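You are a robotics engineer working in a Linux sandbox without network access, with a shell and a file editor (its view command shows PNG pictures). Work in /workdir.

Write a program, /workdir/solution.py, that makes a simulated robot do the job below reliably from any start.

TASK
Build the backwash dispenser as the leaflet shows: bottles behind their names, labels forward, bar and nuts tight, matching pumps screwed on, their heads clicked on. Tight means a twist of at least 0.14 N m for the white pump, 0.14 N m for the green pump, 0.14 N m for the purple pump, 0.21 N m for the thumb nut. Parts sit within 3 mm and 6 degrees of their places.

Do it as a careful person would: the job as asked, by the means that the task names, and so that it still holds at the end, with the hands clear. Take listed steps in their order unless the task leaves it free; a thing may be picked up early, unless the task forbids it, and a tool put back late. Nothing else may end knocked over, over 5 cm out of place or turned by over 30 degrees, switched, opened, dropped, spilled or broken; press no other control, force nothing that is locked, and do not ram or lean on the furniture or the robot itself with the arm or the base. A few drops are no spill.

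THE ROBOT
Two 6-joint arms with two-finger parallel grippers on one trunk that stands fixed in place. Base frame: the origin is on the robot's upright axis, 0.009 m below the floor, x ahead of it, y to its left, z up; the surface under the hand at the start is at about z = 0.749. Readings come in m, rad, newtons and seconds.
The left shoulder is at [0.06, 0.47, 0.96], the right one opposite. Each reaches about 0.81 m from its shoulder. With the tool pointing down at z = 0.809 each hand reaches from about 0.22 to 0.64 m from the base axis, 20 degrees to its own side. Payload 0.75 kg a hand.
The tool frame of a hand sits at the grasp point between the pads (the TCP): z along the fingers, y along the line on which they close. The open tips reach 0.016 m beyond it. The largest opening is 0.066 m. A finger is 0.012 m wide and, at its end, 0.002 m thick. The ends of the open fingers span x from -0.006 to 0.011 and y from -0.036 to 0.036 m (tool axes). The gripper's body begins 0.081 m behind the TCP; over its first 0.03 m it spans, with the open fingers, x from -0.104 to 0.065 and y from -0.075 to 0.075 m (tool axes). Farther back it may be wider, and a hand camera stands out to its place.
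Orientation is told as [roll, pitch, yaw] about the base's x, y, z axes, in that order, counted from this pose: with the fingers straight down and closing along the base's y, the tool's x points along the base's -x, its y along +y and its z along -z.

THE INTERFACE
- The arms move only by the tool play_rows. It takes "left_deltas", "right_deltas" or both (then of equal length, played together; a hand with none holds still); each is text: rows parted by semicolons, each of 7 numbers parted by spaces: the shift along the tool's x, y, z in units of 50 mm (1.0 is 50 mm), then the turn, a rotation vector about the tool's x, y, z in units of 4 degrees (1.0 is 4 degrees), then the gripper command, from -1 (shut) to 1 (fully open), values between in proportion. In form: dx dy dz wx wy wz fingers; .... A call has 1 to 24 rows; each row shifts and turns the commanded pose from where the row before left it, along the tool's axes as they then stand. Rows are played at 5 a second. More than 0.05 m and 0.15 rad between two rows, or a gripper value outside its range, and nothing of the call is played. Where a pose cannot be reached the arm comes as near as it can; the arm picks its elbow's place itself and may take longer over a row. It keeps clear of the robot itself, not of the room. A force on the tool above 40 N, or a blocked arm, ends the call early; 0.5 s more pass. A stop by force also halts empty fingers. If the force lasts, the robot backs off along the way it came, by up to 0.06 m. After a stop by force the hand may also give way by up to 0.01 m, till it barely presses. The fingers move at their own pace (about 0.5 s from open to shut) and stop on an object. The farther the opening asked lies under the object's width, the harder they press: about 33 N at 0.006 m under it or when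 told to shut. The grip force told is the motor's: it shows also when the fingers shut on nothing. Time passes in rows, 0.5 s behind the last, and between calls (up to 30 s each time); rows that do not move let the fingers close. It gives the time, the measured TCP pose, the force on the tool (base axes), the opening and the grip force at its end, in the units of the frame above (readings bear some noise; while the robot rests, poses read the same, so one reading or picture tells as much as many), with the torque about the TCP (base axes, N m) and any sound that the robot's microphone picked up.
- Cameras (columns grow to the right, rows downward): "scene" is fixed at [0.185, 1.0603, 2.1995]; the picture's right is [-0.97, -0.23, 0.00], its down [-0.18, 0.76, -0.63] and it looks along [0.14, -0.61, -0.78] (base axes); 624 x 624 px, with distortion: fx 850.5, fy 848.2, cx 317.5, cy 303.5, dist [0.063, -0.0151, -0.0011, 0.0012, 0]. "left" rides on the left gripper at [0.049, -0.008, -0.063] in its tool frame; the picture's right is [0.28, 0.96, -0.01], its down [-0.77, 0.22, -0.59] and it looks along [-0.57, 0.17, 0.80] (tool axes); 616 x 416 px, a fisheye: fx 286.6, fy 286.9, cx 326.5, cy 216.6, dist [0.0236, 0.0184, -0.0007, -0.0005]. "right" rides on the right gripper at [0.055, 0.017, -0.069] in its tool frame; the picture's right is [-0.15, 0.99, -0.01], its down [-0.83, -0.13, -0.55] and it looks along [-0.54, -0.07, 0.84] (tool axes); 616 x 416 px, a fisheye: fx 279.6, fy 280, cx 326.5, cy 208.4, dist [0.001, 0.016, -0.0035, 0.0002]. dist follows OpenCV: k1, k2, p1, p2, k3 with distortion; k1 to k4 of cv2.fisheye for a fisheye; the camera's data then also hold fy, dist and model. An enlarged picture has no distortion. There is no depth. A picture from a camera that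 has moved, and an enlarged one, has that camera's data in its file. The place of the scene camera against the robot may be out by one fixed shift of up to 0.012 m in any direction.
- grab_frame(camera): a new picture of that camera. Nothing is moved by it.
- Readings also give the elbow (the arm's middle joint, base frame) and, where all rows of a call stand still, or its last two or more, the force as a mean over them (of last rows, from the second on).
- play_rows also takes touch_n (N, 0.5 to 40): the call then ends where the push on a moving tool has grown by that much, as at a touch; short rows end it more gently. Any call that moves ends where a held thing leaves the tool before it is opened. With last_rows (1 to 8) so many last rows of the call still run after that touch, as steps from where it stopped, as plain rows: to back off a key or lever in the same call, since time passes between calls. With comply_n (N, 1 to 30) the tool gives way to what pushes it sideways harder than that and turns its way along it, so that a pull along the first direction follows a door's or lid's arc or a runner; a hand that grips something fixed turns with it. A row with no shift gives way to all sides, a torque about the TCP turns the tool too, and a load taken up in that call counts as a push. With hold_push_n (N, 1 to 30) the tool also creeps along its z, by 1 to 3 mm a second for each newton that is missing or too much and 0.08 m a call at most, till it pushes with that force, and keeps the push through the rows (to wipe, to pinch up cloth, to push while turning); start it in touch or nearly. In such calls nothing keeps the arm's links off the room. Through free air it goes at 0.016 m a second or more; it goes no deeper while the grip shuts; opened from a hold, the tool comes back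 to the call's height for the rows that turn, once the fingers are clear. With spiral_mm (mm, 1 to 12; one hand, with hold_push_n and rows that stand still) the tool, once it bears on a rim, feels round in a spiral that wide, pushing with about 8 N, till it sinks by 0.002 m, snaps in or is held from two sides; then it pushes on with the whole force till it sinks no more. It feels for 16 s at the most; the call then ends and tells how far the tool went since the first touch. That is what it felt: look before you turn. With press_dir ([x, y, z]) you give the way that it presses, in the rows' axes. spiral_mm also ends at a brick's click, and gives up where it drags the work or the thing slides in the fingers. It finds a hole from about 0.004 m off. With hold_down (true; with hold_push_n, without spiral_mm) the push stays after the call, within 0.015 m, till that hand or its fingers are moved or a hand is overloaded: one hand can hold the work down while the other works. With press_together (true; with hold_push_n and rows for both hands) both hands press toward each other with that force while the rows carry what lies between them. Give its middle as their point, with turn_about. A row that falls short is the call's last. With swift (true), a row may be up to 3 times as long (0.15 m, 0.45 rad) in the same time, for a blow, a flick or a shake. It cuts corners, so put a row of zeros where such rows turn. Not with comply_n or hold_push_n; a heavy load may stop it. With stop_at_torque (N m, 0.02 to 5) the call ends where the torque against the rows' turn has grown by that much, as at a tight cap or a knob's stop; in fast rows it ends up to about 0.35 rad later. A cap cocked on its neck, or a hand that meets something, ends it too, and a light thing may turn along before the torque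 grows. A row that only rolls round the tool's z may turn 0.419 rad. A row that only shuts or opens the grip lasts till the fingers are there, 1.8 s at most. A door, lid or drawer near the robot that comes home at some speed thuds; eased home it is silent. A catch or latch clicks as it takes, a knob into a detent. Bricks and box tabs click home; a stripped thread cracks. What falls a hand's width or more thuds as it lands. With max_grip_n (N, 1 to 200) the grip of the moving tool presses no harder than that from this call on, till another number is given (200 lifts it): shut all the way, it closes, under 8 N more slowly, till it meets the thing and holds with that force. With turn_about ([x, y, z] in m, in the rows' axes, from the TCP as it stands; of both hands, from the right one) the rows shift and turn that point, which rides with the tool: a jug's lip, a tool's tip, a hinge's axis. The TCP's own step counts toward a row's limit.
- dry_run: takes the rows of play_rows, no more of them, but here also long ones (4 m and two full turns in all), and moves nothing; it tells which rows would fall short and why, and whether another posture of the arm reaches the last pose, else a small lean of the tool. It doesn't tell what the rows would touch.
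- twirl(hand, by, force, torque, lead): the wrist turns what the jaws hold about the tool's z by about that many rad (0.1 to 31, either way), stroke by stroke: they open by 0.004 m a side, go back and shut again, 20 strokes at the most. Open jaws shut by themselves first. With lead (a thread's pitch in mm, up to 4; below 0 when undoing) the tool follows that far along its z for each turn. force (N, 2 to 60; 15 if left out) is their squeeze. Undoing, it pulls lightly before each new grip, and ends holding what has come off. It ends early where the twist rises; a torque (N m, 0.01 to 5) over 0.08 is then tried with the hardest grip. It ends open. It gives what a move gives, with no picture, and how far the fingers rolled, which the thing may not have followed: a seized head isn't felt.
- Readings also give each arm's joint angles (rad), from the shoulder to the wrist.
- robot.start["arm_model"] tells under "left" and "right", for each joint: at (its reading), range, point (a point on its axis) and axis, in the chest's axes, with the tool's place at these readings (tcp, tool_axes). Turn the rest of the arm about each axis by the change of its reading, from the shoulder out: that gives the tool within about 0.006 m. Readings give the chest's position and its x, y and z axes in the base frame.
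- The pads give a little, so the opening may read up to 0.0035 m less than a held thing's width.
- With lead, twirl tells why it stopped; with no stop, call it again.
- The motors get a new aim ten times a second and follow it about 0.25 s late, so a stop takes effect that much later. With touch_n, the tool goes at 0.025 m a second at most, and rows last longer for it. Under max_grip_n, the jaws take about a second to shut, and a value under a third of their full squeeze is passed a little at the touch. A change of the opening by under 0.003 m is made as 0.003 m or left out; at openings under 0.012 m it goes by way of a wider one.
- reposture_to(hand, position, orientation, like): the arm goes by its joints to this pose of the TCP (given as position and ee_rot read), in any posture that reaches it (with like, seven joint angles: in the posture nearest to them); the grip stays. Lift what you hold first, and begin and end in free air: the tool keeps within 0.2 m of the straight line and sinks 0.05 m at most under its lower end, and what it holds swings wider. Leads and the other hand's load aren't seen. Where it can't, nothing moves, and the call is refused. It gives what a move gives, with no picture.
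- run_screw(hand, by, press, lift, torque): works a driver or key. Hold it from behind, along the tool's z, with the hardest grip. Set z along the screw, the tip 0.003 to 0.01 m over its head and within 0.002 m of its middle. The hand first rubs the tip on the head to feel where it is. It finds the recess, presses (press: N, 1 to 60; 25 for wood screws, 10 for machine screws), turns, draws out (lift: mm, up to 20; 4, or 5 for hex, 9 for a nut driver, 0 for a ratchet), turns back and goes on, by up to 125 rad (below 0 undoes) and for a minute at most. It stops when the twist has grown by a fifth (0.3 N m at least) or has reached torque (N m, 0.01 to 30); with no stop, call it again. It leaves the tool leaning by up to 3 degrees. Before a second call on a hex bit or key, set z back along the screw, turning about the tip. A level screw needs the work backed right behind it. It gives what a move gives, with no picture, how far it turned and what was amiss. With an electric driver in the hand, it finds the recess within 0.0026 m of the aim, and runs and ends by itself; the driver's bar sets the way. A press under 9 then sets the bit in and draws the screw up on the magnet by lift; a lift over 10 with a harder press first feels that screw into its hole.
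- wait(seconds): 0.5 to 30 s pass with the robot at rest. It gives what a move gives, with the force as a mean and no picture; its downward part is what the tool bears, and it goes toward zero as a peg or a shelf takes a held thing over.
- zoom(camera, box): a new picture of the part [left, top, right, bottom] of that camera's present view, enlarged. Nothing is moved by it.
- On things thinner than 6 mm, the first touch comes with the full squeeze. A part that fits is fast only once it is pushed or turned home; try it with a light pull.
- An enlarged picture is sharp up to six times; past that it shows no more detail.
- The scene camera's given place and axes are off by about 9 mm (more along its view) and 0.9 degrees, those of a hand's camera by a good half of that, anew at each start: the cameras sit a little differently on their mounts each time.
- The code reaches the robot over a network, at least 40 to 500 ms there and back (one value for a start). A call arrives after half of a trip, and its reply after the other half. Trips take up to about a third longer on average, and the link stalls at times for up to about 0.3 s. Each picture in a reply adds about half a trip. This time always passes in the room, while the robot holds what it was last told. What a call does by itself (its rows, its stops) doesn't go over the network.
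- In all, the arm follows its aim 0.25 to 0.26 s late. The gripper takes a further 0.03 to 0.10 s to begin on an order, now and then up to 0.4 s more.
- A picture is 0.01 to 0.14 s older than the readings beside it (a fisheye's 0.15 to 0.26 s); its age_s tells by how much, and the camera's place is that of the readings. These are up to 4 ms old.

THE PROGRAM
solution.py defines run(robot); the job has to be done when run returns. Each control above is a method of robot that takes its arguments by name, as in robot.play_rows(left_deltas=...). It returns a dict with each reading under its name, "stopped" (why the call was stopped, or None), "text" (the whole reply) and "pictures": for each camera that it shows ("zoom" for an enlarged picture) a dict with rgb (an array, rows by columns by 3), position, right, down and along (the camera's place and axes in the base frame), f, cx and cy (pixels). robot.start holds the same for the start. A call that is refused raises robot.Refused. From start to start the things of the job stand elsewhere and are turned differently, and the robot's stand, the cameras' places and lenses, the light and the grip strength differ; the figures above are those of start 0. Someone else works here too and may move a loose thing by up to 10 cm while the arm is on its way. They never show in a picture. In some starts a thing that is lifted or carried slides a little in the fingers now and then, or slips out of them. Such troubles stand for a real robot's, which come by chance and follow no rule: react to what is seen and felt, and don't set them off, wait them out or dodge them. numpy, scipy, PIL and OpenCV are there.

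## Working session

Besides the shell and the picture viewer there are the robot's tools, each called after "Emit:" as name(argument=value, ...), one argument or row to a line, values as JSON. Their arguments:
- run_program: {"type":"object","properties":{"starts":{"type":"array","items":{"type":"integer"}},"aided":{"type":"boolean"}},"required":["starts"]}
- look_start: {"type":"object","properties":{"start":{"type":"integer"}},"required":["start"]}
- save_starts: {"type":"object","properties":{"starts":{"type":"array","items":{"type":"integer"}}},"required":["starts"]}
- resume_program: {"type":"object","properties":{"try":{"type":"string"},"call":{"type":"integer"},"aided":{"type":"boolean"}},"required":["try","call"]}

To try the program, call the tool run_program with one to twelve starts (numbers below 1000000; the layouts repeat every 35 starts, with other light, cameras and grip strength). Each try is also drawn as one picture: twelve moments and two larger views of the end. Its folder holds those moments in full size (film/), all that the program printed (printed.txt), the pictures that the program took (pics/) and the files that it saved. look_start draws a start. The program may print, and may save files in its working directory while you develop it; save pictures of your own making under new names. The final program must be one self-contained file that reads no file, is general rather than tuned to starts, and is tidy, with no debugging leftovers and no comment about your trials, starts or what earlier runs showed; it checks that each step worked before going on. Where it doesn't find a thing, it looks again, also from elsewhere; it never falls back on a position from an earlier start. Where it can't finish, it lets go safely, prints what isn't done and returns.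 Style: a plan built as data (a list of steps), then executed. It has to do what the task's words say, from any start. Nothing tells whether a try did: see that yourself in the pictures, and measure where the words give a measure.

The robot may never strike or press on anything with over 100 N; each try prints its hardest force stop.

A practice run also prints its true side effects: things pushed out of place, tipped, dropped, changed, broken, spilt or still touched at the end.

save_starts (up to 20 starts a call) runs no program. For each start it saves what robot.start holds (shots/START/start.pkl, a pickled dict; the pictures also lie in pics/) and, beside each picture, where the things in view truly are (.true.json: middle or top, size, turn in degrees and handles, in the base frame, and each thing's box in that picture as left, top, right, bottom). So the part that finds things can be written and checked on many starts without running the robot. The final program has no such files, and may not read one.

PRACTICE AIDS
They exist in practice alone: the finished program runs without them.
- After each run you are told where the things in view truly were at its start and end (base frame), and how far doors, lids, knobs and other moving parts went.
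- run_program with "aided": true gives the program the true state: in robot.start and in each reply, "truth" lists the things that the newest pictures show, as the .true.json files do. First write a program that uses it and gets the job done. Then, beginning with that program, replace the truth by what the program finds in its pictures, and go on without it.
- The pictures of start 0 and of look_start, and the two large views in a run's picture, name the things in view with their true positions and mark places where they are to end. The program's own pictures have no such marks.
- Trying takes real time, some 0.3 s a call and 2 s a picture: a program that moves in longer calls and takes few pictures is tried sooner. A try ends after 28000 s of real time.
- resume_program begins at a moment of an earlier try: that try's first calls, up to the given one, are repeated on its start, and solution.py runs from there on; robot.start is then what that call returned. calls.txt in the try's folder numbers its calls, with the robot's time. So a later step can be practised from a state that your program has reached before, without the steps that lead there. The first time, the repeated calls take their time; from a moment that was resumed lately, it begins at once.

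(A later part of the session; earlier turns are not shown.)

View /workdir/v/a.png

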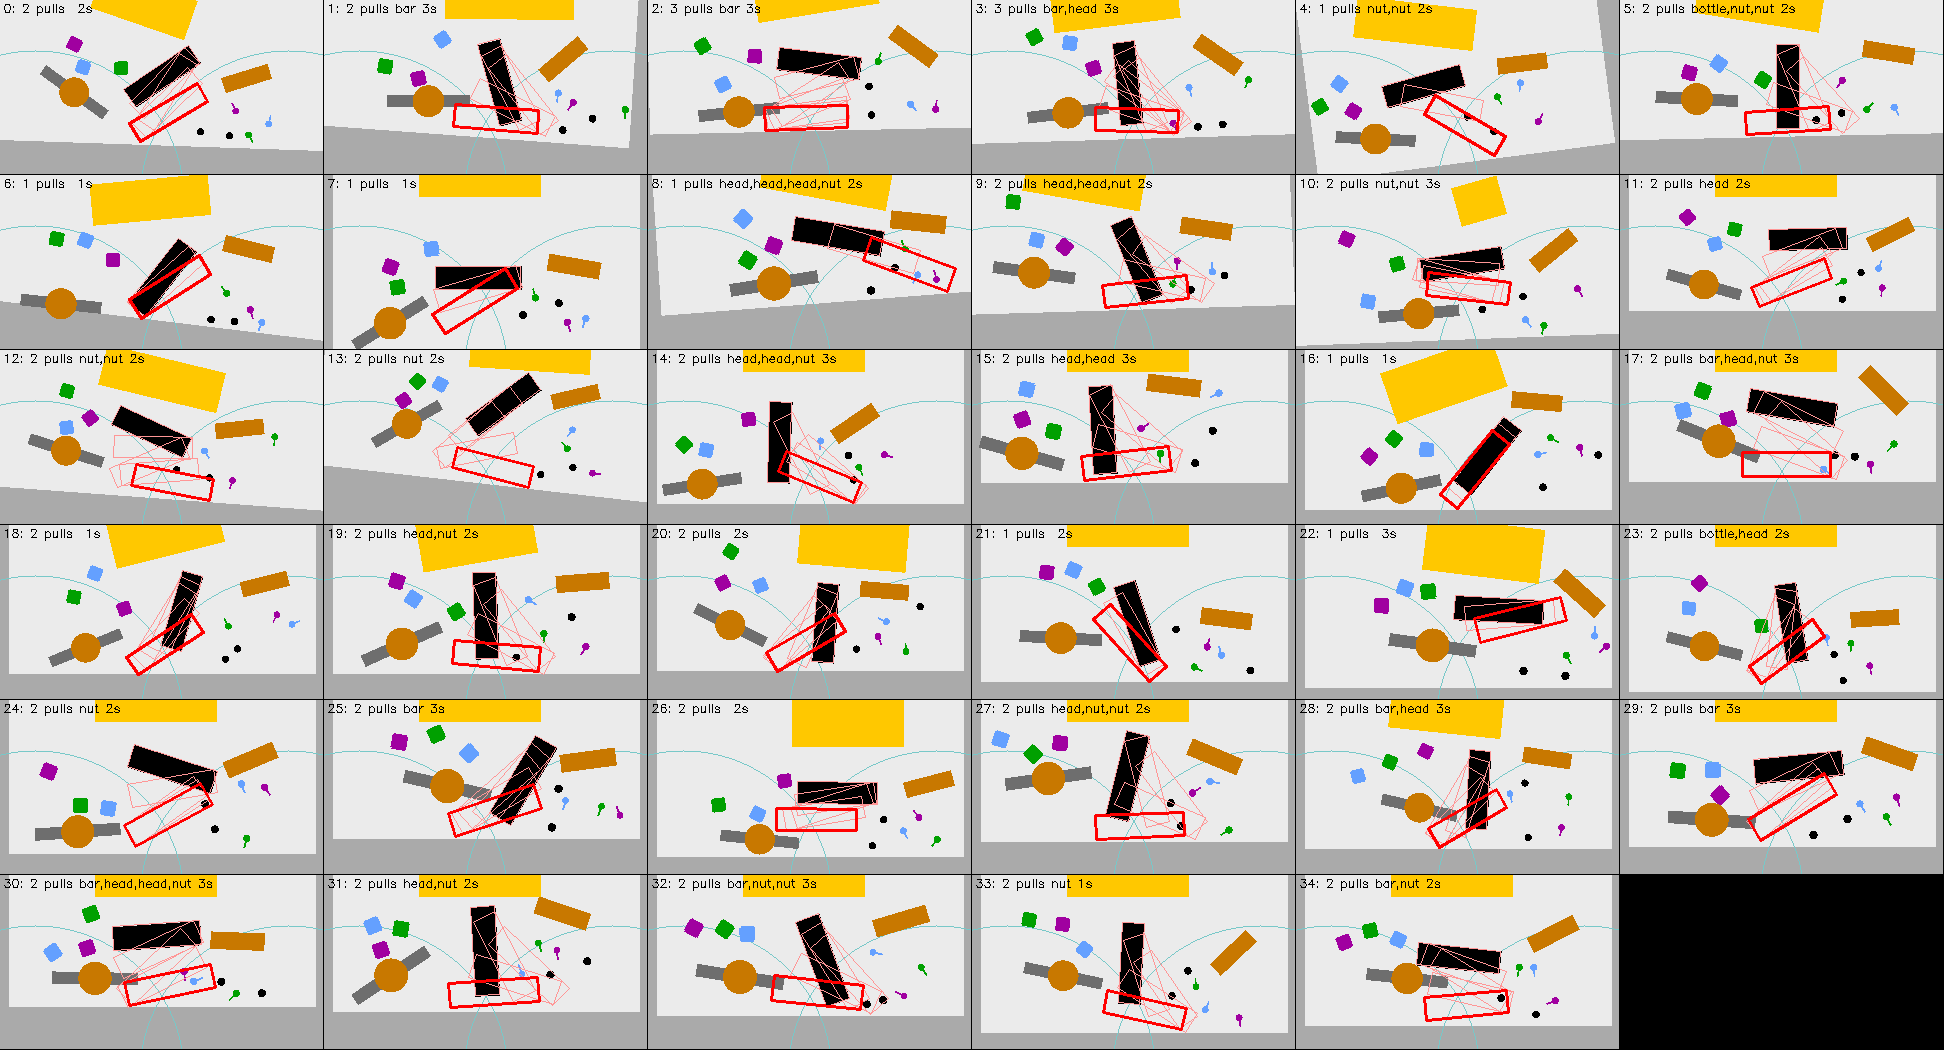

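```bash
cd /workdir; cat build.sh; wc -l src/* dev/*; cat src/a_base.py src/b_arm.py
```

```text
#!/bin/bash
# usage: build.sh [dev files...]
cd /workdir; cat src/[a-z]_*.py "$@" > solution.py; python3 -m py_compile solution.py && wc -l solution.py
  163 src/a_base.py
  297 src/b_arm.py
  147 src/c_calib.py
  162 src/d_model.py
  165 src/e_fit.py
  157 src/f_bench.py
  243 src/g_plan.py
   77 dev/common.py
   17 dev/e1.py
   11 dev/e2.py
   24 dev/survey.py
 1463 total
"""Build the backwash dispenser: bottles, locking bar, thumb nuts, pumps and pump heads."""
import itertools
from collections import namedtuple
from functools import cached_property

import cv2
import numpy as np
import scipy.sparse as sparse
from scipy import fft, ndimage
from scipy.sparse.csgraph import connected_components
from scipy.spatial.transform import Rotation

cv2.setNumThreads(1)

HANDS = ("left", "right")
SIDE = {"left": 1.0, "right": -1.0}
JOINTS = [0, 1, 3, 4, 5, 6]  # the six real joints among the seven readings
UP = np.array([0.0, 0.0, 1.0])
DOWN = np.diag([-1.0, 1.0, -1.0])  # tool axes with the fingers straight down
FULL_OPENING = 0.066
WRIST = 0.2  # from the grasp point back to the middle of the wrist


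class Failed(Exception):
    """A step did not work."""


# ---------------------------------------------------------------- geometry

def rot(vector):
    return cv2.Rodrigues(np.array(vector, float))[0]


def rotvec(matrix):
    return Rotation.from_matrix(matrix).as_rotvec()


def rot_z(angle):
    c, s = np.cos(angle), np.sin(angle)
    return np.array([[c, -s, 0.0], [s, c, 0.0], [0.0, 0.0, 1.0]])


def frame(position=(0, 0, 0), axes=None):
    pose = np.eye(4)
    pose[:3, 3] = position
    if axes is not None:
        pose[:3, :3] = axes
    return pose


def inverse(pose):
    return frame(-pose[:3, :3].T @ pose[:3, 3], pose[:3, :3].T)


def apply(pose, points):
    return np.asarray(points) @ pose[:3, :3].T + pose[:3, 3]


def shifted(pose, shift):
    return frame(pose[:3, 3] + shift, pose[:3, :3])


def nudged(pose, twist):
    """The pose shifted and turned about its own origin, in the outer axes."""
    return frame(pose[:3, 3] + twist[:3], rot(twist[3:]) @ pose[:3, :3])


def gap(pose, goal):
    """The twist that nudges pose onto goal."""
    return np.concatenate([goal[:3, 3] - pose[:3, 3], rotvec(goal[:3, :3] @ pose[:3, :3].T)])


def norm(v):
    return np.linalg.norm(v, axis=-1)


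def unit(v):
    v = np.asarray(v, float)
    return v / np.maximum(norm(v), 1e-12)[..., None]


def angle_between(a, b):
    return np.arccos(np.clip(np.sum(a * b, -1), -1, 1))


def wrap(angle, period=2 * np.pi):
    return (angle + period / 2) % period - period / 2


def bearing(v):
    return np.arctan2(v[1], v[0])


def heading(angle):
    return np.array([np.cos(angle), np.sin(angle), 0.0])


def yaw_of(pose):
    return bearing(pose[:, 0])


def tilt_of(pose):
    return np.arccos(np.clip(pose[2, 2], -1, 1))


def skew(v):
    s = np.zeros(v.shape[:-1] + (3, 3))
    s[..., 0, 1], s[..., 0, 2], s[..., 1, 2] = -v[..., 2], v[..., 1], -v[..., 0]
    return s - np.swapaxes(s, -1, -2)


def orthonormal(matrix):
    u, _, vt = np.linalg.svd(matrix)
    return u @ vt


def camera_pose(picture):
    axes = np.array([picture["right"], picture["down"], picture["along"]], float).T
    return frame(picture["position"], orthonormal(axes))


class Chain:
    """Kinematics of one arm, from the robot's own arm model."""

    def __init__(self, start, hand):
        model = start["arm_model"][hand]
        chest = np.array([0.0, 0.0, round(start["chest position"][2], 3)])
        self.at = np.array(model["at"])[JOINTS]
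        self.points = np.array(model["point"])[JOINTS] + chest
        self.axes = unit(np.array(model["axis"])[JOINTS])
        self.low, self.high = np.array(model["range"])[JOINTS].T
        self.tool = frame(model["tcp"] + chest, orthonormal(np.array(model["tool_axes"]).T))
        self.shoulder = self.points[1]

    def links(self, q):
        """The tool's pose, and a point on and the direction of each joint's axis."""
        turn, shift = np.eye(3), np.zeros(3)
        points, axes = np.empty((6, 3)), np.empty((6, 3))
        for j, (point, axis) in enumerate(zip(self.points, self.axes)):
            points[j], axes[j] = turn @ point + shift, turn @ axis
            turn = turn @ rot(axis * (q[j] - self.at[j]))
            shift = points[j] - turn @ point
        return frame(shift, turn) @ self.tool, points, axes

    def pose(self, q):
        return self.links(q)[0]

    def jacobian(self, q):
        tool, points, axes = self.links(q)
        return tool, np.vstack([np.cross(axes, tool[:3, 3] - points).T, axes.T])

    def solve(self, goal, q):
        """The joint angles near q that reach goal, or None."""
        q = np.array(q, float)
        for _ in range(30):
            tool, jacobian = self.jacobian(q)
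            error = gap(tool, goal)
            if np.abs(error).max() < 2e-6:
                return q
            step = np.linalg.solve(jacobian.T @ jacobian + 1e-6 * np.eye(6), jacobian.T @ error)
            q += step * min(1.0, 0.6 / np.abs(step).max())
            q[2] = max(q[2], 0.1)
        return None


# ---------------------------------------------------------------- the arms

class Arm:
    """One arm. Poses are true ones: the readings corrected by the calibrated errors."""

    # joint zeros (6), camera shift (3) and turn (3), foot shift (3) and lean (2)
    ERROR_SPREAD = np.array([0.03, 0.015, 0.015, 0.06, 0.06, 0.06] + [0.005] * 3 + [0.006] * 3
                            + [0.004] * 3 + [0.008] * 2)
    LEAST_ELBOW = 0.22
    JOINT_MARGIN = 0.07

    def __init__(self, robot, hand):
        self.robot, self.hand = robot, hand
        self.chain = Chain(robot.start, hand)
        self.shoulder = self.chain.shoulder
        self.errors = np.zeros(len(self.ERROR_SPREAD))
        self.fingers = 1.0
        self.lead = np.zeros(6)
        self.held, self.hold = None, None  # the thing in the fingers, and its pose in the tool's frame
        self.read(robot.start)
        self.told_mount = inverse(self.chain.pose(self.q)) @ camera_pose(robot.start["pictures"][hand])

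    def read(self, reply):
        hand = self.hand
        q = np.array(reply[hand + "_joint angles"])[JOINTS]
        told = frame(reply[hand + "_position"], Rotation.from_euler("xyz", reply[hand + "_ee_rot"]).as_matrix() @ DOWN)
        tool, jacobian = self.chain.jacobian(q)
        weight = np.array([5.0] * 3 + [1.0] * 3)
        a = jacobian * weight[:, None]
        self.q = q + np.linalg.solve(a.T @ a + np.eye(6), a.T @ (gap(tool, told) * weight))
        self.reply = reply
        self.width = reply[hand + "_gripper_width"]
        self.force = np.array(reply.get(hand + "_mean force", reply[hand + "_contact_force"]))
        return reply

    def foot(self):
        """How the whole arm stands off its nominal place."""
        origin = frame(self.chain.points[0])
        return nudged(origin, np.append(self.errors[12:], 0.0)) @ inverse(origin)

    def pose_at(self, q):
        return self.foot() @ self.chain.pose(q + self.errors[:6])

    @property
    def pose(self):
        return self.pose_at(self.q)

    @property
    def mount(self):
        return nudged(self.told_mount, self.errors[6:12])

    @property
    def stick(self):
        """How far each joint's aim has to lead before the joint follows."""
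        return np.array([0.003, 0.007 + 0.028 * self.distance(self.chain.pose(self.q)[:3, 3]), 0.008, 0.0015, 0.0015, 0.001])

    def distance(self, point):
        return norm(np.asarray(point)[..., :2] - self.shoulder[:2])

    def outward(self, point):
        return bearing(np.asarray(point)[:2] - self.shoulder[:2])

    def strain(self, poses):
        """How ill each of many tool poses suits the arm: 0 at ease, 1 nearly stretched, infinite out of reach."""
        wrist = poses[..., :3, 3] - WRIST * poses[..., :3, 2] - self.shoulder
        stretch, out = norm(wrist), unit(wrist * [1, 1, 0])
        slope = (np.arcsin(wrist[..., 2] / stretch) - np.arccos(np.minimum(stretch / 0.606, 1)))[..., None]
        forearm = out * np.cos(slope) + UP * np.sin(slope)
        hinge = unit(np.cross(forearm, poses[..., :3, 2]))
        twist, pitch = angle_between(hinge, np.cross(UP, out)), angle_between(forearm, poses[..., :3, 2])
        roll = angle_between(hinge, poses[..., :3, 1])
        reached = (stretch > 0.22) & (stretch < 0.584) & (pitch > 0.2) & (pitch < 2.0) & (twist < 1.5) & (roll < 2.7)
        strain = (np.maximum(stretch - 0.5, 0) / 0.07) ** 2 + 0.02 * roll ** 2 + 0.2 * twist ** 2 / pitch
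        return np.where(reached, strain + 2 * np.maximum(0.6 - pitch, 0), np.inf)

    def solve(self, goal, near=None):
        """Joint readings that put the tool at goal, well inside the arm's limits, or None."""
        wrist = goal[:3, 3] - WRIST * goal[:3, 2]
        if not 0.17 < norm(wrist - self.shoulder) < 0.61:
            return None
        if near is None:
            swing = self.outward(wrist)
            roll = wrap(swing - bearing(goal[:, 1]) + np.pi / 2)
            near = np.array([-SIDE[self.hand] * swing, 0.5, 1.1, 0.0, 1.4, -SIDE[self.hand] * roll])
        q = self.chain.solve(inverse(self.foot()) @ goal, near + self.errors[:6])
        if q is None:
            return None
        q = q - self.errors[:6]
        q[5] = wrap(q[5])
        inside = np.all(q > self.chain.low + self.JOINT_MARGIN) and np.all(q < self.chain.high - self.JOINT_MARGIN)
        return q if inside and q[2] > self.LEAST_ELBOW and q[4] > 0.08 else None

    def row(self, step):
        values = np.concatenate([step[:3, 3] / 0.05, np.degrees(rotvec(step[:3, :3])) / 4, [self.fingers]])
        return " ".join("%.5f" % v for v in values)

    def play(self, steps, **options):
        """Play steps given in the tool's frame. True if all of them ran."""
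        for first in range(0, len(steps), 24):
            rows = ";".join(self.row(step) for step in steps[first:first + 24])
            reply = self.read(self.robot.play_rows(**{self.hand + "_deltas": rows}, **options))
            if reply["stopped"] or "out of reach" in reply["text"]:
                return False
        return True

    def follow(self, poses, rest=0, **options):
        steps = []
        for a, b in zip(poses, poses[1:]):
            twist = gap(a, b)
            count = int(max(norm(twist[:3]) / 0.049, norm(twist[3:]) / 0.148)) + 1
            between = [nudged(a, twist * k / count) for k in range(count + 1)]
            steps += [inverse(c) @ d for c, d in zip(between, between[1:])]
        return self.play(steps + [np.eye(4)] * rest, **options)

    def command(self, turns, pressing=False, **options):
        """Turn the joints' aims through the given offsets, and keep track of how far they lead the joints."""
        aim = self.q + self.lead
        done = self.follow([self.chain.pose(aim + turn) for turn in [0, *turns]], **options)
        self.lead = aim + turns[-1] - self.q if done else np.zeros(6)
        if not pressing:
            self.lead = np.clip(self.lead, -self.stick, self.stick)
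        return done

    def swing(self, route, pace=0.04):
        """Go through a list of joint postures, with a soft start and end."""
        route = np.array([self.q] + list(route))
        fine = np.vstack([np.linspace(a, b, 16, endpoint=False) for a, b in zip(route, route[1:])] + [route[-1:]])
        poses = [self.pose_at(q) for q in fine]
        twists = np.array([gap(a, b) for a, b in zip(poses, poses[1:])])
        rows = np.append(0, np.cumsum(np.maximum(norm(twists[:, :3]) / pace, norm(twists[:, 3:]) / 0.135) + 1e-9))
        speed = np.array([0.3, 0.7] + [1.0] * max(0, int(np.ceil(rows[-1] - 2.3))) + [0.75, 0.4, 0.15])
        marks = np.cumsum(speed) * rows[-1] / speed.sum()
        turns = np.array([np.interp(marks, rows, fine[:, j]) for j in range(6)]).T - self.q
        lead, stick = self.lead, 0.6 * self.stick
        for turn, change in zip(turns, np.diff(turns, axis=0, prepend=0)):
            lead = np.clip(lead + 2 * change, -stick, stick)
            turn += lead - self.lead
        return self.command(turns, rest=1)

    def step(self, goal, pace=0.008):
        """One short move to goal through free air. Each joint's friction is taken up first."""
        target = self.chain.solve(inverse(self.foot()) @ goal, self.q + self.errors[:6])
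        if target is None:
            return False
        turn = target - self.errors[:6] - self.q
        take_up = np.sign(turn) * np.maximum(0.85 * self.stick - np.sign(turn) * self.lead, 0)
        twist = gap(self.pose, goal)
        count = int(max(norm(twist[:3]) / pace, norm(twist[3:]) / 0.1)) + 1
        return self.command([take_up + turn * k / count for k in range(count + 1)])

    def nudge(self, shift):
        """A fine move. Rows that don't turn the tool are followed best, so find the shift that gives this one."""
        jacobian = self.chain.jacobian(self.q)[1]
        by_shift = np.linalg.inv(self.chain.jacobian(self.q + self.lead)[1])[:, :3]
        asked, stick = np.zeros(3), 0.8 * self.stick
        for _ in range(40):
            lead = self.lead + by_shift @ asked
            free = lead - np.clip(lead, np.minimum(-stick, self.lead), np.maximum(stick, self.lead))
            asked += 0.5 * (shift - jacobian[:3] @ free) - 0.02 * asked
        return self.slide(asked)

    def slide(self, shift, pace=0.003, pressing=False, **options):
        """Shift the command without turning it."""
        aim = self.q + self.lead
        tool, jacobian = self.chain.jacobian(aim)
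        count = int(norm(shift) / pace) + 1
        done = self.play([frame(shift @ tool[:3, :3] / count)] * count, **options)
        self.lead = aim + np.linalg.inv(jacobian)[:, :3] @ shift - self.q if done else np.zeros(6)
        if not pressing:
            self.lead = np.clip(self.lead, -self.stick, self.stick)
        return done

    def set_opening(self, width, **options):
        self.fingers = float(np.clip(2 * width / FULL_OPENING - 1, -1, 1))
        self.play([np.eye(4)] * 3, **options)
        return self.width


def tool_pose(position, yaw, lean=0.0):
    """Fingers down at position, the camera facing along yaw, the fingers leaning that way by lean."""
    return frame(position, rot_z(yaw) @ rot([0, -lean, 0]) @ DOWN)


# ---------------------------------------------------------------- the cameras

# the corners of one finger in the tool's frame, y counted from its pad
FINGER = np.array([[-3, 0, 16.5], [9, 0, 16.5], [-3, 3, 16.5], [9, 3, 16.5], [-3, 0, 4], [9, 0, 4],
                   [-31, 6, -62], [31, 6, -50], [-31, 27, -80], [31, 24, -50], [-31, 8, -80]]) / 1000


def sample(image, pixels):
    pixels = np.asarray(pixels, np.float32)
    flat = np.clip(pixels.reshape(len(pixels), -1, 2), -10, 2000)
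    values = cv2.remap(image, flat, None, cv2.INTER_LINEAR, borderMode=cv2.BORDER_REPLICATE)
    return values.reshape(pixels.shape[:-1] + image.shape[2:])


class View:
    """An undistorted picture and the camera that took it."""

    def __init__(self, camera, picture):
        self.camera = camera
        self.rgb = np.ascontiguousarray(picture["rgb"], np.uint8)
        self.f = picture["f"]
        self.centre = np.array([picture["cx"], picture["cy"]]) - 0.5
        self.told, self.tool = camera_pose(picture), None
        if camera.arm:
            self.q, self.opening = camera.arm.q.copy(), camera.arm.width
        self.place()

    def place(self):
        arm = self.camera.arm
        if arm:
            self.tool = arm.pose_at(self.q)
            mount = inverse(arm.chain.pose(self.q)) @ self.told
            mount = nudged(arm.told_mount, 0.5 * gap(arm.told_mount, mount))
            self.pose = self.tool @ nudged(mount, arm.errors[6:12])
        else:
            self.pose = nudged(self.told, self.camera.errors)
        self.eye = self.pose[:3, 3]

    def project(self, points):
        p = (np.asarray(points) - self.eye) @ self.pose[:3, :3]
        return p[..., :2] / np.maximum(p[..., 2:], 0.005) * self.f + self.centre

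    def rays(self, pixels):
        xy = (np.asarray(pixels) - self.centre) / self.f
        return unit(np.concatenate([xy, np.ones(xy.shape[:-1] + (1,))], -1) @ self.pose[:3, :3].T)

    def on_level(self, pixels, z):
        rays = self.rays(pixels)
        return self.eye + rays * ((z - self.eye[2]) / np.minimum(rays[..., 2:], -0.02))

    @cached_property
    def log(self):
        return np.log(cv2.GaussianBlur(self.rgb.astype(np.float32), (0, 0), 0.8) + 20)

    @cached_property
    def free(self):
        """1 where the picture shows the room, 0 on the camera's own fingers and at the border."""
        free = np.pad(np.ones(np.array(self.rgb.shape[:2]) - 8, np.uint8), 4)
        for side in (-1, 1) if self.tool is not None else ():
            corners = (FINGER + [0, self.opening / 2, 0]) * [1, side, 1]
            cv2.fillConvexPoly(free, cv2.convexHull(self.project(apply(self.tool, corners)).astype(np.int32)), 0)
        return free

    def sees(self, points, things=()):
        seen = (sample(self.free, self.project(points)) > 0) & ((points - self.eye) @ self.pose[:3, 2] > 0.02)
        for thing in things:
            if seen.any():
                seen[seen] = ~thing.hides(points[seen], self.eye)
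        return seen


class Camera:
    ERROR_SPREAD = np.array([0.015] * 3 + [0.015] * 3)

    def __init__(self, robot, name, arm=None):
        self.robot, self.name, self.arm = robot, name, arm
        picture = robot.start["pictures"][name]
        self.size = np.array(picture["rgb"].shape[1::-1])
        self.focal = np.array([picture["f"], picture.get("fy", picture["f"])])
        self.centre = np.array([picture["cx"], picture["cy"]])
        self.bend = np.array(picture.get("dist", [0.0, 0.0]))[:2]
        self.fisheye = picture.get("model") == "fisheye"
        self.told = camera_pose(picture)
        self.errors = np.zeros(6)

    @property
    def pose(self):
        return self.arm.pose @ self.arm.mount if self.arm else nudged(self.told, self.errors)

    def pixels(self, points):
        """Where points lie in the camera's plain, distorted picture."""
        p = apply(inverse(self.pose), points)
        radius = np.arctan2(norm(p[:, :2]), p[:, 2])
        radius = np.minimum(radius, 1.3) if self.fisheye else np.tan(np.minimum(radius, 0.9))
        radius = radius * (1 + self.bend[0] * radius ** 2 + self.bend[1] * radius ** 4)
        return unit(p[:, :2]) * radius[:, None] * self.focal + self.centre

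    def zoom(self, middle, half):
        half = np.clip(half, 40, self.size.min() / 2 - 1)
        limit = np.minimum(self.size / 2, 235) if self.fisheye else self.size / 2
        middle = np.clip(middle, self.size / 2 - limit + half, self.size / 2 + limit - half)
        box = [int(round(v)) for v in (*(middle - half), *(middle + half))]
        return View(self, self.robot.zoom(camera=self.name, box=box)["pictures"]["zoom"])

    def wide(self):
        return self.zoom(self.size / 2, 190 if self.fisheye else 1000)

    def look(self, points):
        """An enlarged picture that takes in the points."""
        pixels = np.clip(self.pixels(points), 0, self.size)
        low, high = pixels.min(0), pixels.max(0)
        return self.zoom((low + high) / 2, (high - low).max() / 2)
```

```bash
cd /workdir; cat src/c_calib.py src/d_model.py
```

```text
# ---------------------------------------------------------------- calibration

def feature_tracks(views):
    """Points seen in several views: the view, track number and pixel of each sighting."""
    sift, matcher = cv2.SIFT_create(1100, contrastThreshold=0.02, enable_precise_upscale=True), cv2.BFMatcher()
    pixels, marks = [], []
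    for view in views:
        grey = cv2.cvtColor(view.rgb, cv2.COLOR_RGB2GRAY)
        grey = cv2.convertScaleAbs(grey, alpha=230 / max(np.percentile(grey, 97), 40))
        keys, descriptors = sift.detectAndCompute(grey, None)
        pixels.append(np.array([key.pt for key in keys]).reshape(-1, 2))
        marks.append(descriptors)
    first = np.cumsum([0] + [len(p) for p in pixels])
    links = [np.zeros((0, 2), int)]
    for i, a in enumerate(views):
        for j, b in enumerate(views[:i]):
            if min(len(pixels[i]), len(pixels[j])) < 20 or norm(a.eye - b.eye) < 0.01:
                continue
            pairs = np.array([(m.queryIdx, m.trainIdx) for m, other in matcher.knnMatch(marks[i], marks[j], 2)
                              if m.distance < 0.72 * other.distance], int).reshape(-1, 2)
            pairs = pairs[norm(pixels[i][pairs[:, 0]] - pixels[j][pairs[:, 1]]) > 4]  # not the fingers
            across = np.cross(a.rays(pixels[i][pairs[:, 0]]), b.rays(pixels[j][pairs[:, 1]]))
            pairs = pairs[np.abs(across @ unit(a.eye - b.eye)) < 0.25]
            if len(pairs) < 16:
                continue
            _, good = cv2.findEssentialMat((pixels[i][pairs[:, 0]] - a.centre) / a.f,
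                                           (pixels[j][pairs[:, 1]] - b.centre) / b.f,
                                           np.eye(3), cv2.RANSAC, 0.999, 0.8 / min(a.f, b.f))
            if good is not None and good.sum() >= 14:
                links.append(pairs[good.ravel() > 0] + [first[i], first[j]])
    links = np.vstack(links)
    graph = sparse.coo_matrix((np.ones(len(links)), links.T), (first[-1], first[-1]))
    return np.repeat(np.arange(len(views)), np.diff(first)), connected_components(graph, False)[1], np.vstack(pixels)


def summed(index, values, count):
    total = np.zeros((count,) + values.shape[1:])
    np.add.at(total, index, values)
    return total


def error_effect(view):
    """How the errors of a view's arm or camera shift and turn that view."""
    arm = view.camera.arm
    if not arm:
        return np.eye(6)
    _, points, axes = arm.chain.links(view.q + arm.errors[:6])
    joints = np.vstack([np.cross(axes, view.eye - points).T, axes.T])
    foot = np.eye(6)
    foot[:3, 3:] = -skew(view.eye - points[0])
    return np.hstack([joints, np.kron(np.eye(2), view.tool[:3, :3]), foot[:, :5]])


def adjust_bundle(views):
    """Set the errors of the arms and cameras so that all views agree.

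    Gives the points seen, the count of good sightings in each view and their median error in pixels.
    """
    seen_in, track, pixel = feature_tracks(views)
    owners = list(dict.fromkeys(view.camera.arm or view.camera for view in views))
    first = np.cumsum([0] + [len(owner.errors) for owner in owners])
    count = len(views)
    spread = np.concatenate([owner.ERROR_SPREAD for owner in owners] + [[0.00015] * 3 + [0.0005] * 3] * count)
    state = np.concatenate([owner.errors for owner in owners] + [np.zeros(6 * count)])
    focal, centre = np.array([v.f for v in views]), np.array([v.centre for v in views])
    keep, points = np.ones(len(track), bool), None
    for scale in (20, 8, 3, 1.2, 0.6, 0.4):
        keep &= np.bincount(track, keep)[track] >= 3
        if keep.sum() < 200:
            raise Failed("the cameras see too little in common")
        seen_in, pixel = seen_in[keep], pixel[keep]
        kept, track = np.unique(track[keep], return_inverse=True)
        xy = (pixel - centre[seen_in]) / focal[seen_in, None]
        points = None if points is None else points[kept]
        for _ in range(4):
            poses = np.array([nudged(v.pose, j) for v, j in zip(views, state[first[-1]:].reshape(-1, 6))])[seen_in]
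            eye, axes = poses[:, :3, 3], poses[:, :3, :3]
            if points is None:
                rays = unit(np.einsum("nij,nj->ni", axes, np.c_[xy, np.ones(len(xy))]))
                off_ray = np.eye(3) * 1.002 - rays[:, :, None] * rays[:, None]
                pull = summed(track, off_ray @ (eye + 0.4 * rays)[..., None], len(kept))
                points = np.linalg.solve(summed(track, off_ray, len(kept)), pull)[..., 0]
            reach = points[track] - eye
            local = np.einsum("nji,nj->ni", axes, reach)
            depth = np.maximum(local[:, 2:], 0.05)
            error = (local[:, :2] / depth - xy) * focal[seen_in, None]
            weight = 1 / (0.7 * np.hypot(scale, norm(error)))
            by_local = np.concatenate([np.broadcast_to(np.eye(2), (len(xy), 2, 2)), -xy[..., None]], 2)
            by_point = (by_local * (focal[seen_in] * weight / depth[:, 0])[:, None, None]) @ axes.transpose(0, 2, 1)
            by_view = np.concatenate([-by_point, by_point @ skew(reach)], 2)
            point_t, view_t = by_point.transpose(0, 2, 1), by_view.transpose(0, 2, 1)
            residual = (error * weight[:, None])[..., None]
            point_cov = np.linalg.inv(summed(track, point_t @ by_point, len(kept)) + 30 * np.eye(3))
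            point_slope = summed(track, point_t @ residual, len(kept))
            blocks, shape = (track, np.searchsorted(seen_in, np.arange(count + 1))), (6 * count, 3 * len(kept))
            mixed = sparse.bsr_matrix((view_t @ by_point, *blocks), shape)
            reduced = sparse.bsr_matrix((view_t @ by_point @ point_cov[track], *blocks), shape)
            normal = sparse.block_diag(list(summed(seen_in, view_t @ by_view, count))) - reduced @ mixed.T
            slope = summed(seen_in, view_t @ residual, count).ravel() - reduced @ point_slope.ravel()
            effect = np.hstack([np.zeros((6 * count, first[-1])), np.eye(6 * count)])
            for i, view in enumerate(views):
                k = owners.index(view.camera.arm or view.camera)
                effect[6 * i:6 * i + 6, first[k]:first[k + 1]] = error_effect(view)
            effect *= spread
            step = -np.linalg.solve(effect.T @ (normal @ effect) + np.eye(len(state)), effect.T @ slope + state / spread)
            state = state + step * spread
            points = points - (point_cov @ (point_slope + (mixed.T @ (effect @ step)).reshape(-1, 3, 1)))[..., 0]
            for k, owner in enumerate(owners):
                owner.errors = state[first[k]:first[k + 1]]
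            for view in views:
                view.place()
        keep = norm(error) < 3 * scale
    return points[np.bincount(track, keep) >= 4], np.bincount(seen_in, keep, count), np.median(norm(error))


# ahead, to the arm's own side, height, lean, roll about the camera's axis
CALIBRATION_STOPS = [(0.36, 0.36, 1.06, 0.25, 0.0), (0.47, 0.30, 1.00, 0.15, -0.85), (0.50, 0.14, 1.04, 0.55, -1.0),
                     (0.44, 0.10, 0.98, 0.0, 0.0), (0.44, 0.0, 0.98, 0.55, 0.0), (0.33, 0.05, 0.98, 0.15, 0.85),
                     (0.47, 0.16, 1.08, 0.4, 1.1), (0.47, 0.27, 1.02, 0.8, 0.3)]
TABLE_AHEAD = np.array([0.72, 0.0, 0.85])


def rest_posture(arm):
    """Out to the side, where the arm is in nobody's way."""
    side = SIDE[arm.hand]
    return arm.solve(tool_pose([0.17, side * 0.72, 1.06], side * 1.1))


def calibrate(arms, cameras):
    """Look across the table from several postures, and find where the hands and cameras truly are."""
    views = []
    arms["right"].swing([rest_posture(arms["right"])])
    for hand, arm in arms.items():
        for ahead, aside, height, lean, roll in CALIBRATION_STOPS:
            place = np.array([ahead, SIDE[hand] * aside, height])
            pose = tool_pose(place, bearing(TABLE_AHEAD - place), lean)
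            posture = arm.solve(pose @ frame(axes=rot(np.array([-0.57, 0, 0.82]) * roll * SIDE[hand])))
            if posture is not None and arm.swing([posture]):
                views.append(cameras[hand].wide())
        arm.swing([rest_posture(arm)])
    views.append(cameras["scene"].wide())
    points, sightings, error = adjust_bundle(views)
    middle = np.median(points, axis=0)
    views.append(cameras["scene"].look(points[norm(points - middle) < 0.22]))
    return adjust_bundle(views), views


# ---------------------------------------------------------------- shapes

class Shape:
    """The edges and solids of a thing at its nominal size, in its own frame. Built from millimetres."""

    def __init__(self):
        self.points, self.tangents, self.radii = np.zeros((0, 3)), np.zeros((0, 3)), np.zeros(0)
        self.boxes, self.rods = [], []

    def add(self, points, tangents, radius=0.0):
        self.points = np.vstack([self.points, points / 1000])
        self.tangents = np.vstack([self.tangents, np.broadcast_to(unit(tangents), points.shape)])
        self.radii = np.append(self.radii, np.full(len(points), radius / 1000))
        return self

    def line(self, a, b, count, radius=0.0):
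        a, b = np.array(a, float), np.array(b, float)
        return self.add(a + (b - a) * (np.arange(count)[:, None] + 0.7) / (count + 0.4), b - a, radius)

    def rectangle(self, x, half_x, half_y, z, spacing, corner=0.0):
        for side in (-1, 1):
            self.line([x - half_x + corner, side * half_y, z], [x + half_x - corner, side * half_y, z],
                      round(2 * half_x / spacing))
            self.line([x + side * half_x, corner - half_y, z], [x + side * half_x, half_y - corner, z],
                      round(2 * half_y / spacing))
        return self

    def circle(self, x, radius, z, count):
        around = np.array([heading(a) for a in np.arange(count) * 2 * np.pi / count])
        return self.add(around * radius + [x, 0, z], np.cross(UP, around))

    def box(self, low, high):
        self.boxes.append((np.array(low) / 1000, np.array(high) / 1000))
        return self

    def rod(self, x, radius, bottom, top, count=0):
        """An upright cylinder, with count points on each side of its outline."""
        self.rods.append(np.array([x, radius, bottom, top]) / 1000)
        return self.line([x, 0, bottom], [x, 0, top], count, radius).line([x, 0, bottom], [x, 0, top], count, -radius)

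    def edges(self, eye):
        """The edge points. Those of round surfaces lie on the outline that is seen from eye."""
        across = np.cross(self.tangents, eye - self.points)
        sine = np.minimum(np.abs(self.radii) / np.maximum(norm(across), 1e-6), 1)[:, None]
        across = unit(across)
        return self.points + np.abs(self.radii[:, None]) * sine * np.cross(across, self.tangents) \
            + self.radii[:, None] * np.sqrt(1 - sine ** 2) * across

    def hides(self, points, eye, grow):
        """Which points have one of the solids, grown by grow, between them and eye."""
        way = eye - points
        way[np.abs(way) < 1e-9] = 1e-9
        hidden = np.zeros(len(points), bool)
        for low, high in self.boxes:
            a, b = (low - grow - points) / way, (high + grow - points) / way
            hidden |= np.maximum(np.minimum(a, b).max(1), 0) < np.minimum(np.maximum(a, b).min(1), 1)
        flat = np.sum(way[:, :2] ** 2, 1)
        for x, radius, bottom, top in self.rods:
            off = points[:, :2] - [x, 0]
            nearest = -np.sum(off * way[:, :2], 1) / flat
            half = np.sqrt(np.maximum(nearest ** 2 - (np.sum(off ** 2, 1) - (radius + grow) ** 2) / flat, 0))
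            a, b = (bottom - grow - points[:, 2]) / way[:, 2], (top + grow - points[:, 2]) / way[:, 2]
            hidden |= np.maximum(np.maximum(nearest - half, np.minimum(a, b)), 0) \
                < np.minimum(np.minimum(nearest + half, np.maximum(a, b)), 1)
        return hidden

    def distance(self, points):
        """How far each point is from the nearest solid, counted up to 0.1 m."""
        corners = np.reshape(self.boxes + [([x - r, -r, low], [x + r, r, high]) for x, r, low, high in self.rods], (-1, 3))
        near = np.all((points > corners.min(0) - 0.1) & (points < corners.max(0) + 0.1), -1)
        distances, points = np.full(near.shape, 0.1), points[near]
        outside = [np.maximum(low - points, points - high) for low, high in self.boxes]
        outside += [np.stack([norm(points[:, :2] - [x, 0]) - radius, bottom - points[:, 2], points[:, 2] - top], 1)
                    for x, radius, bottom, top in self.rods]
        distances[near] = np.min([norm(np.maximum(d, 0)) for d in outside], axis=0, initial=0.1)
        return distances


PITCH, POST, FLOOR, BAR_SEAT, STUD_TOP = 75.0, 138.0, 12.0, 103.0, 121.0  # on the base, in millimetres


def base_shape():
    shape = Shape().rectangle(0, 111.7, 35.6, 30.3, 7).box([-111.7, -35.6, 0], [111.7, 35.6, 30.3])
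    shape.rectangle(0, 154.7, 41.7, 10, 14).box([-155, -42, 0], [155, 42, 10])
    for slot in (-1, 0, 1):
        shape.rectangle(slot * PITCH, 26.7, 26.7, 30.3, 7)
    for x in (-POST, POST):
        shape.rod(x, 7, 10, BAR_SEAT, 10).rod(x, 2.7, BAR_SEAT, STUD_TOP, 5).circle(x, 2.4, STUD_TOP, 8)
    return shape


def bottle_shape():
    shape = Shape().box([-26.2, -21.8, 4], [26.2, 21.8, 85]).box([-21.8, -26.2, 4], [21.8, 26.2, 85])
    shape.box([-21.8, -21.8, 0], [21.8, 21.8, 89.4]).rod(0, 11.7, 98, 118, 5).rod(0, 10.6, 89, 98)
    for x, y, radius in itertools.product((-21.8, 21.8), (-21.8, 21.8), (-4, 4)):
        shape.line([x, y, 4], [x, y, 85], 10, radius)
        shape.line([x, y, 4], [-y, x, 4], 10, radius).line([x, y, 85], [-y, x, 85], 10, radius)
    return shape.circle(0, 9.3, 118, 24).circle(0, 10.6, 118, 16)


def bar_shape():
    shape = Shape().rectangle(0, 152, 21, 6, 8).box([-152, -21, 0], [152, 21, 6])
    for slot in (-1, 0, 1):
        shape.circle(slot * PITCH, 13.5, 6, 24)
    return shape.circle(-POST, 3.5, 6, 8).circle(POST, 3.5, 6, 8)


def nut_shape():
    return Shape().rod(0, 13.4, 2.5, 13, 3).circle(0, 12.6, 13.7, 32).circle(0, 13.2, 2.5, 16).circle(0, 3.15, 13.7, 14)


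def pump_shape():
    shape = Shape().rod(0, 16, 0, 16.5, 5).circle(0, 15.8, 0, 24).circle(0, 15.3, 17.1, 30)
    shape.rod(0, 6.25, 17.1, 25.7, 3).circle(0, 6.25, 25.7, 12).rod(0, 2, -85, 0, 8)
    return shape.rod(0, 3.4, 25.7, 34.2, 5).circle(0, 3.2, 34.2, 12).circle(0, 3.4, 25.7, 12)


def head_shape():
    shape = Shape().rod(0, 12.5, 16, 21).circle(0, 12.4, 20, 30).rod(0, 10.7, 0, 16, 4).circle(0, 10.7, 0, 20)
    for side in (-1, 1):
        shape.line([0, -14, 16.3], [0, -29, 16.3], 8, 2.7 * side)
    return shape.box([-2.3, -34, 14], [2.3, -10, 18.6])


# shape, turn after which its edges look the same (0: round), height of its foot over the table where it waits (mm)
Kind = namedtuple("Kind", "shape period waits_at")
KINDS = {
    "base": Kind(base_shape(), np.pi, 0),
    "bottle": Kind(bottle_shape(), np.pi / 2, 0),
    "bar": Kind(bar_shape(), np.pi, 12),
    "nut": Kind(nut_shape(), 0, 0),
    "pump": Kind(pump_shape(), 0, 100),
    "head": Kind(head_shape(), 2 * np.pi, 0),
}


class Thing:
    def __init__(self, kind, pose, size, shape=None):
        self.kind, self.pose, self.size = kind, pose, size
        self.shape = shape or KINDS[kind].shape
        self.colour = None

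    def __str__(self):
        return f"{self.colour} {self.kind}" if self.colour else self.kind

    def at(self, x, y, z):
        """The frame at a place on the thing, given in millimetres of its nominal size."""
        return self.pose @ frame(np.array([x, y, z]) * self.size / 1000)

    def outer(self, points):
        return apply(self.pose, np.asarray(points) * self.size)

    def inner(self, points):
        return apply(inverse(self.pose), points) / self.size

    def hides(self, points, eye):
        return self.shape.hides(self.inner(points), self.inner(eye), -0.0006)

    def distance(self, points):
        return self.shape.distance(self.inner(points)) * self.size
```

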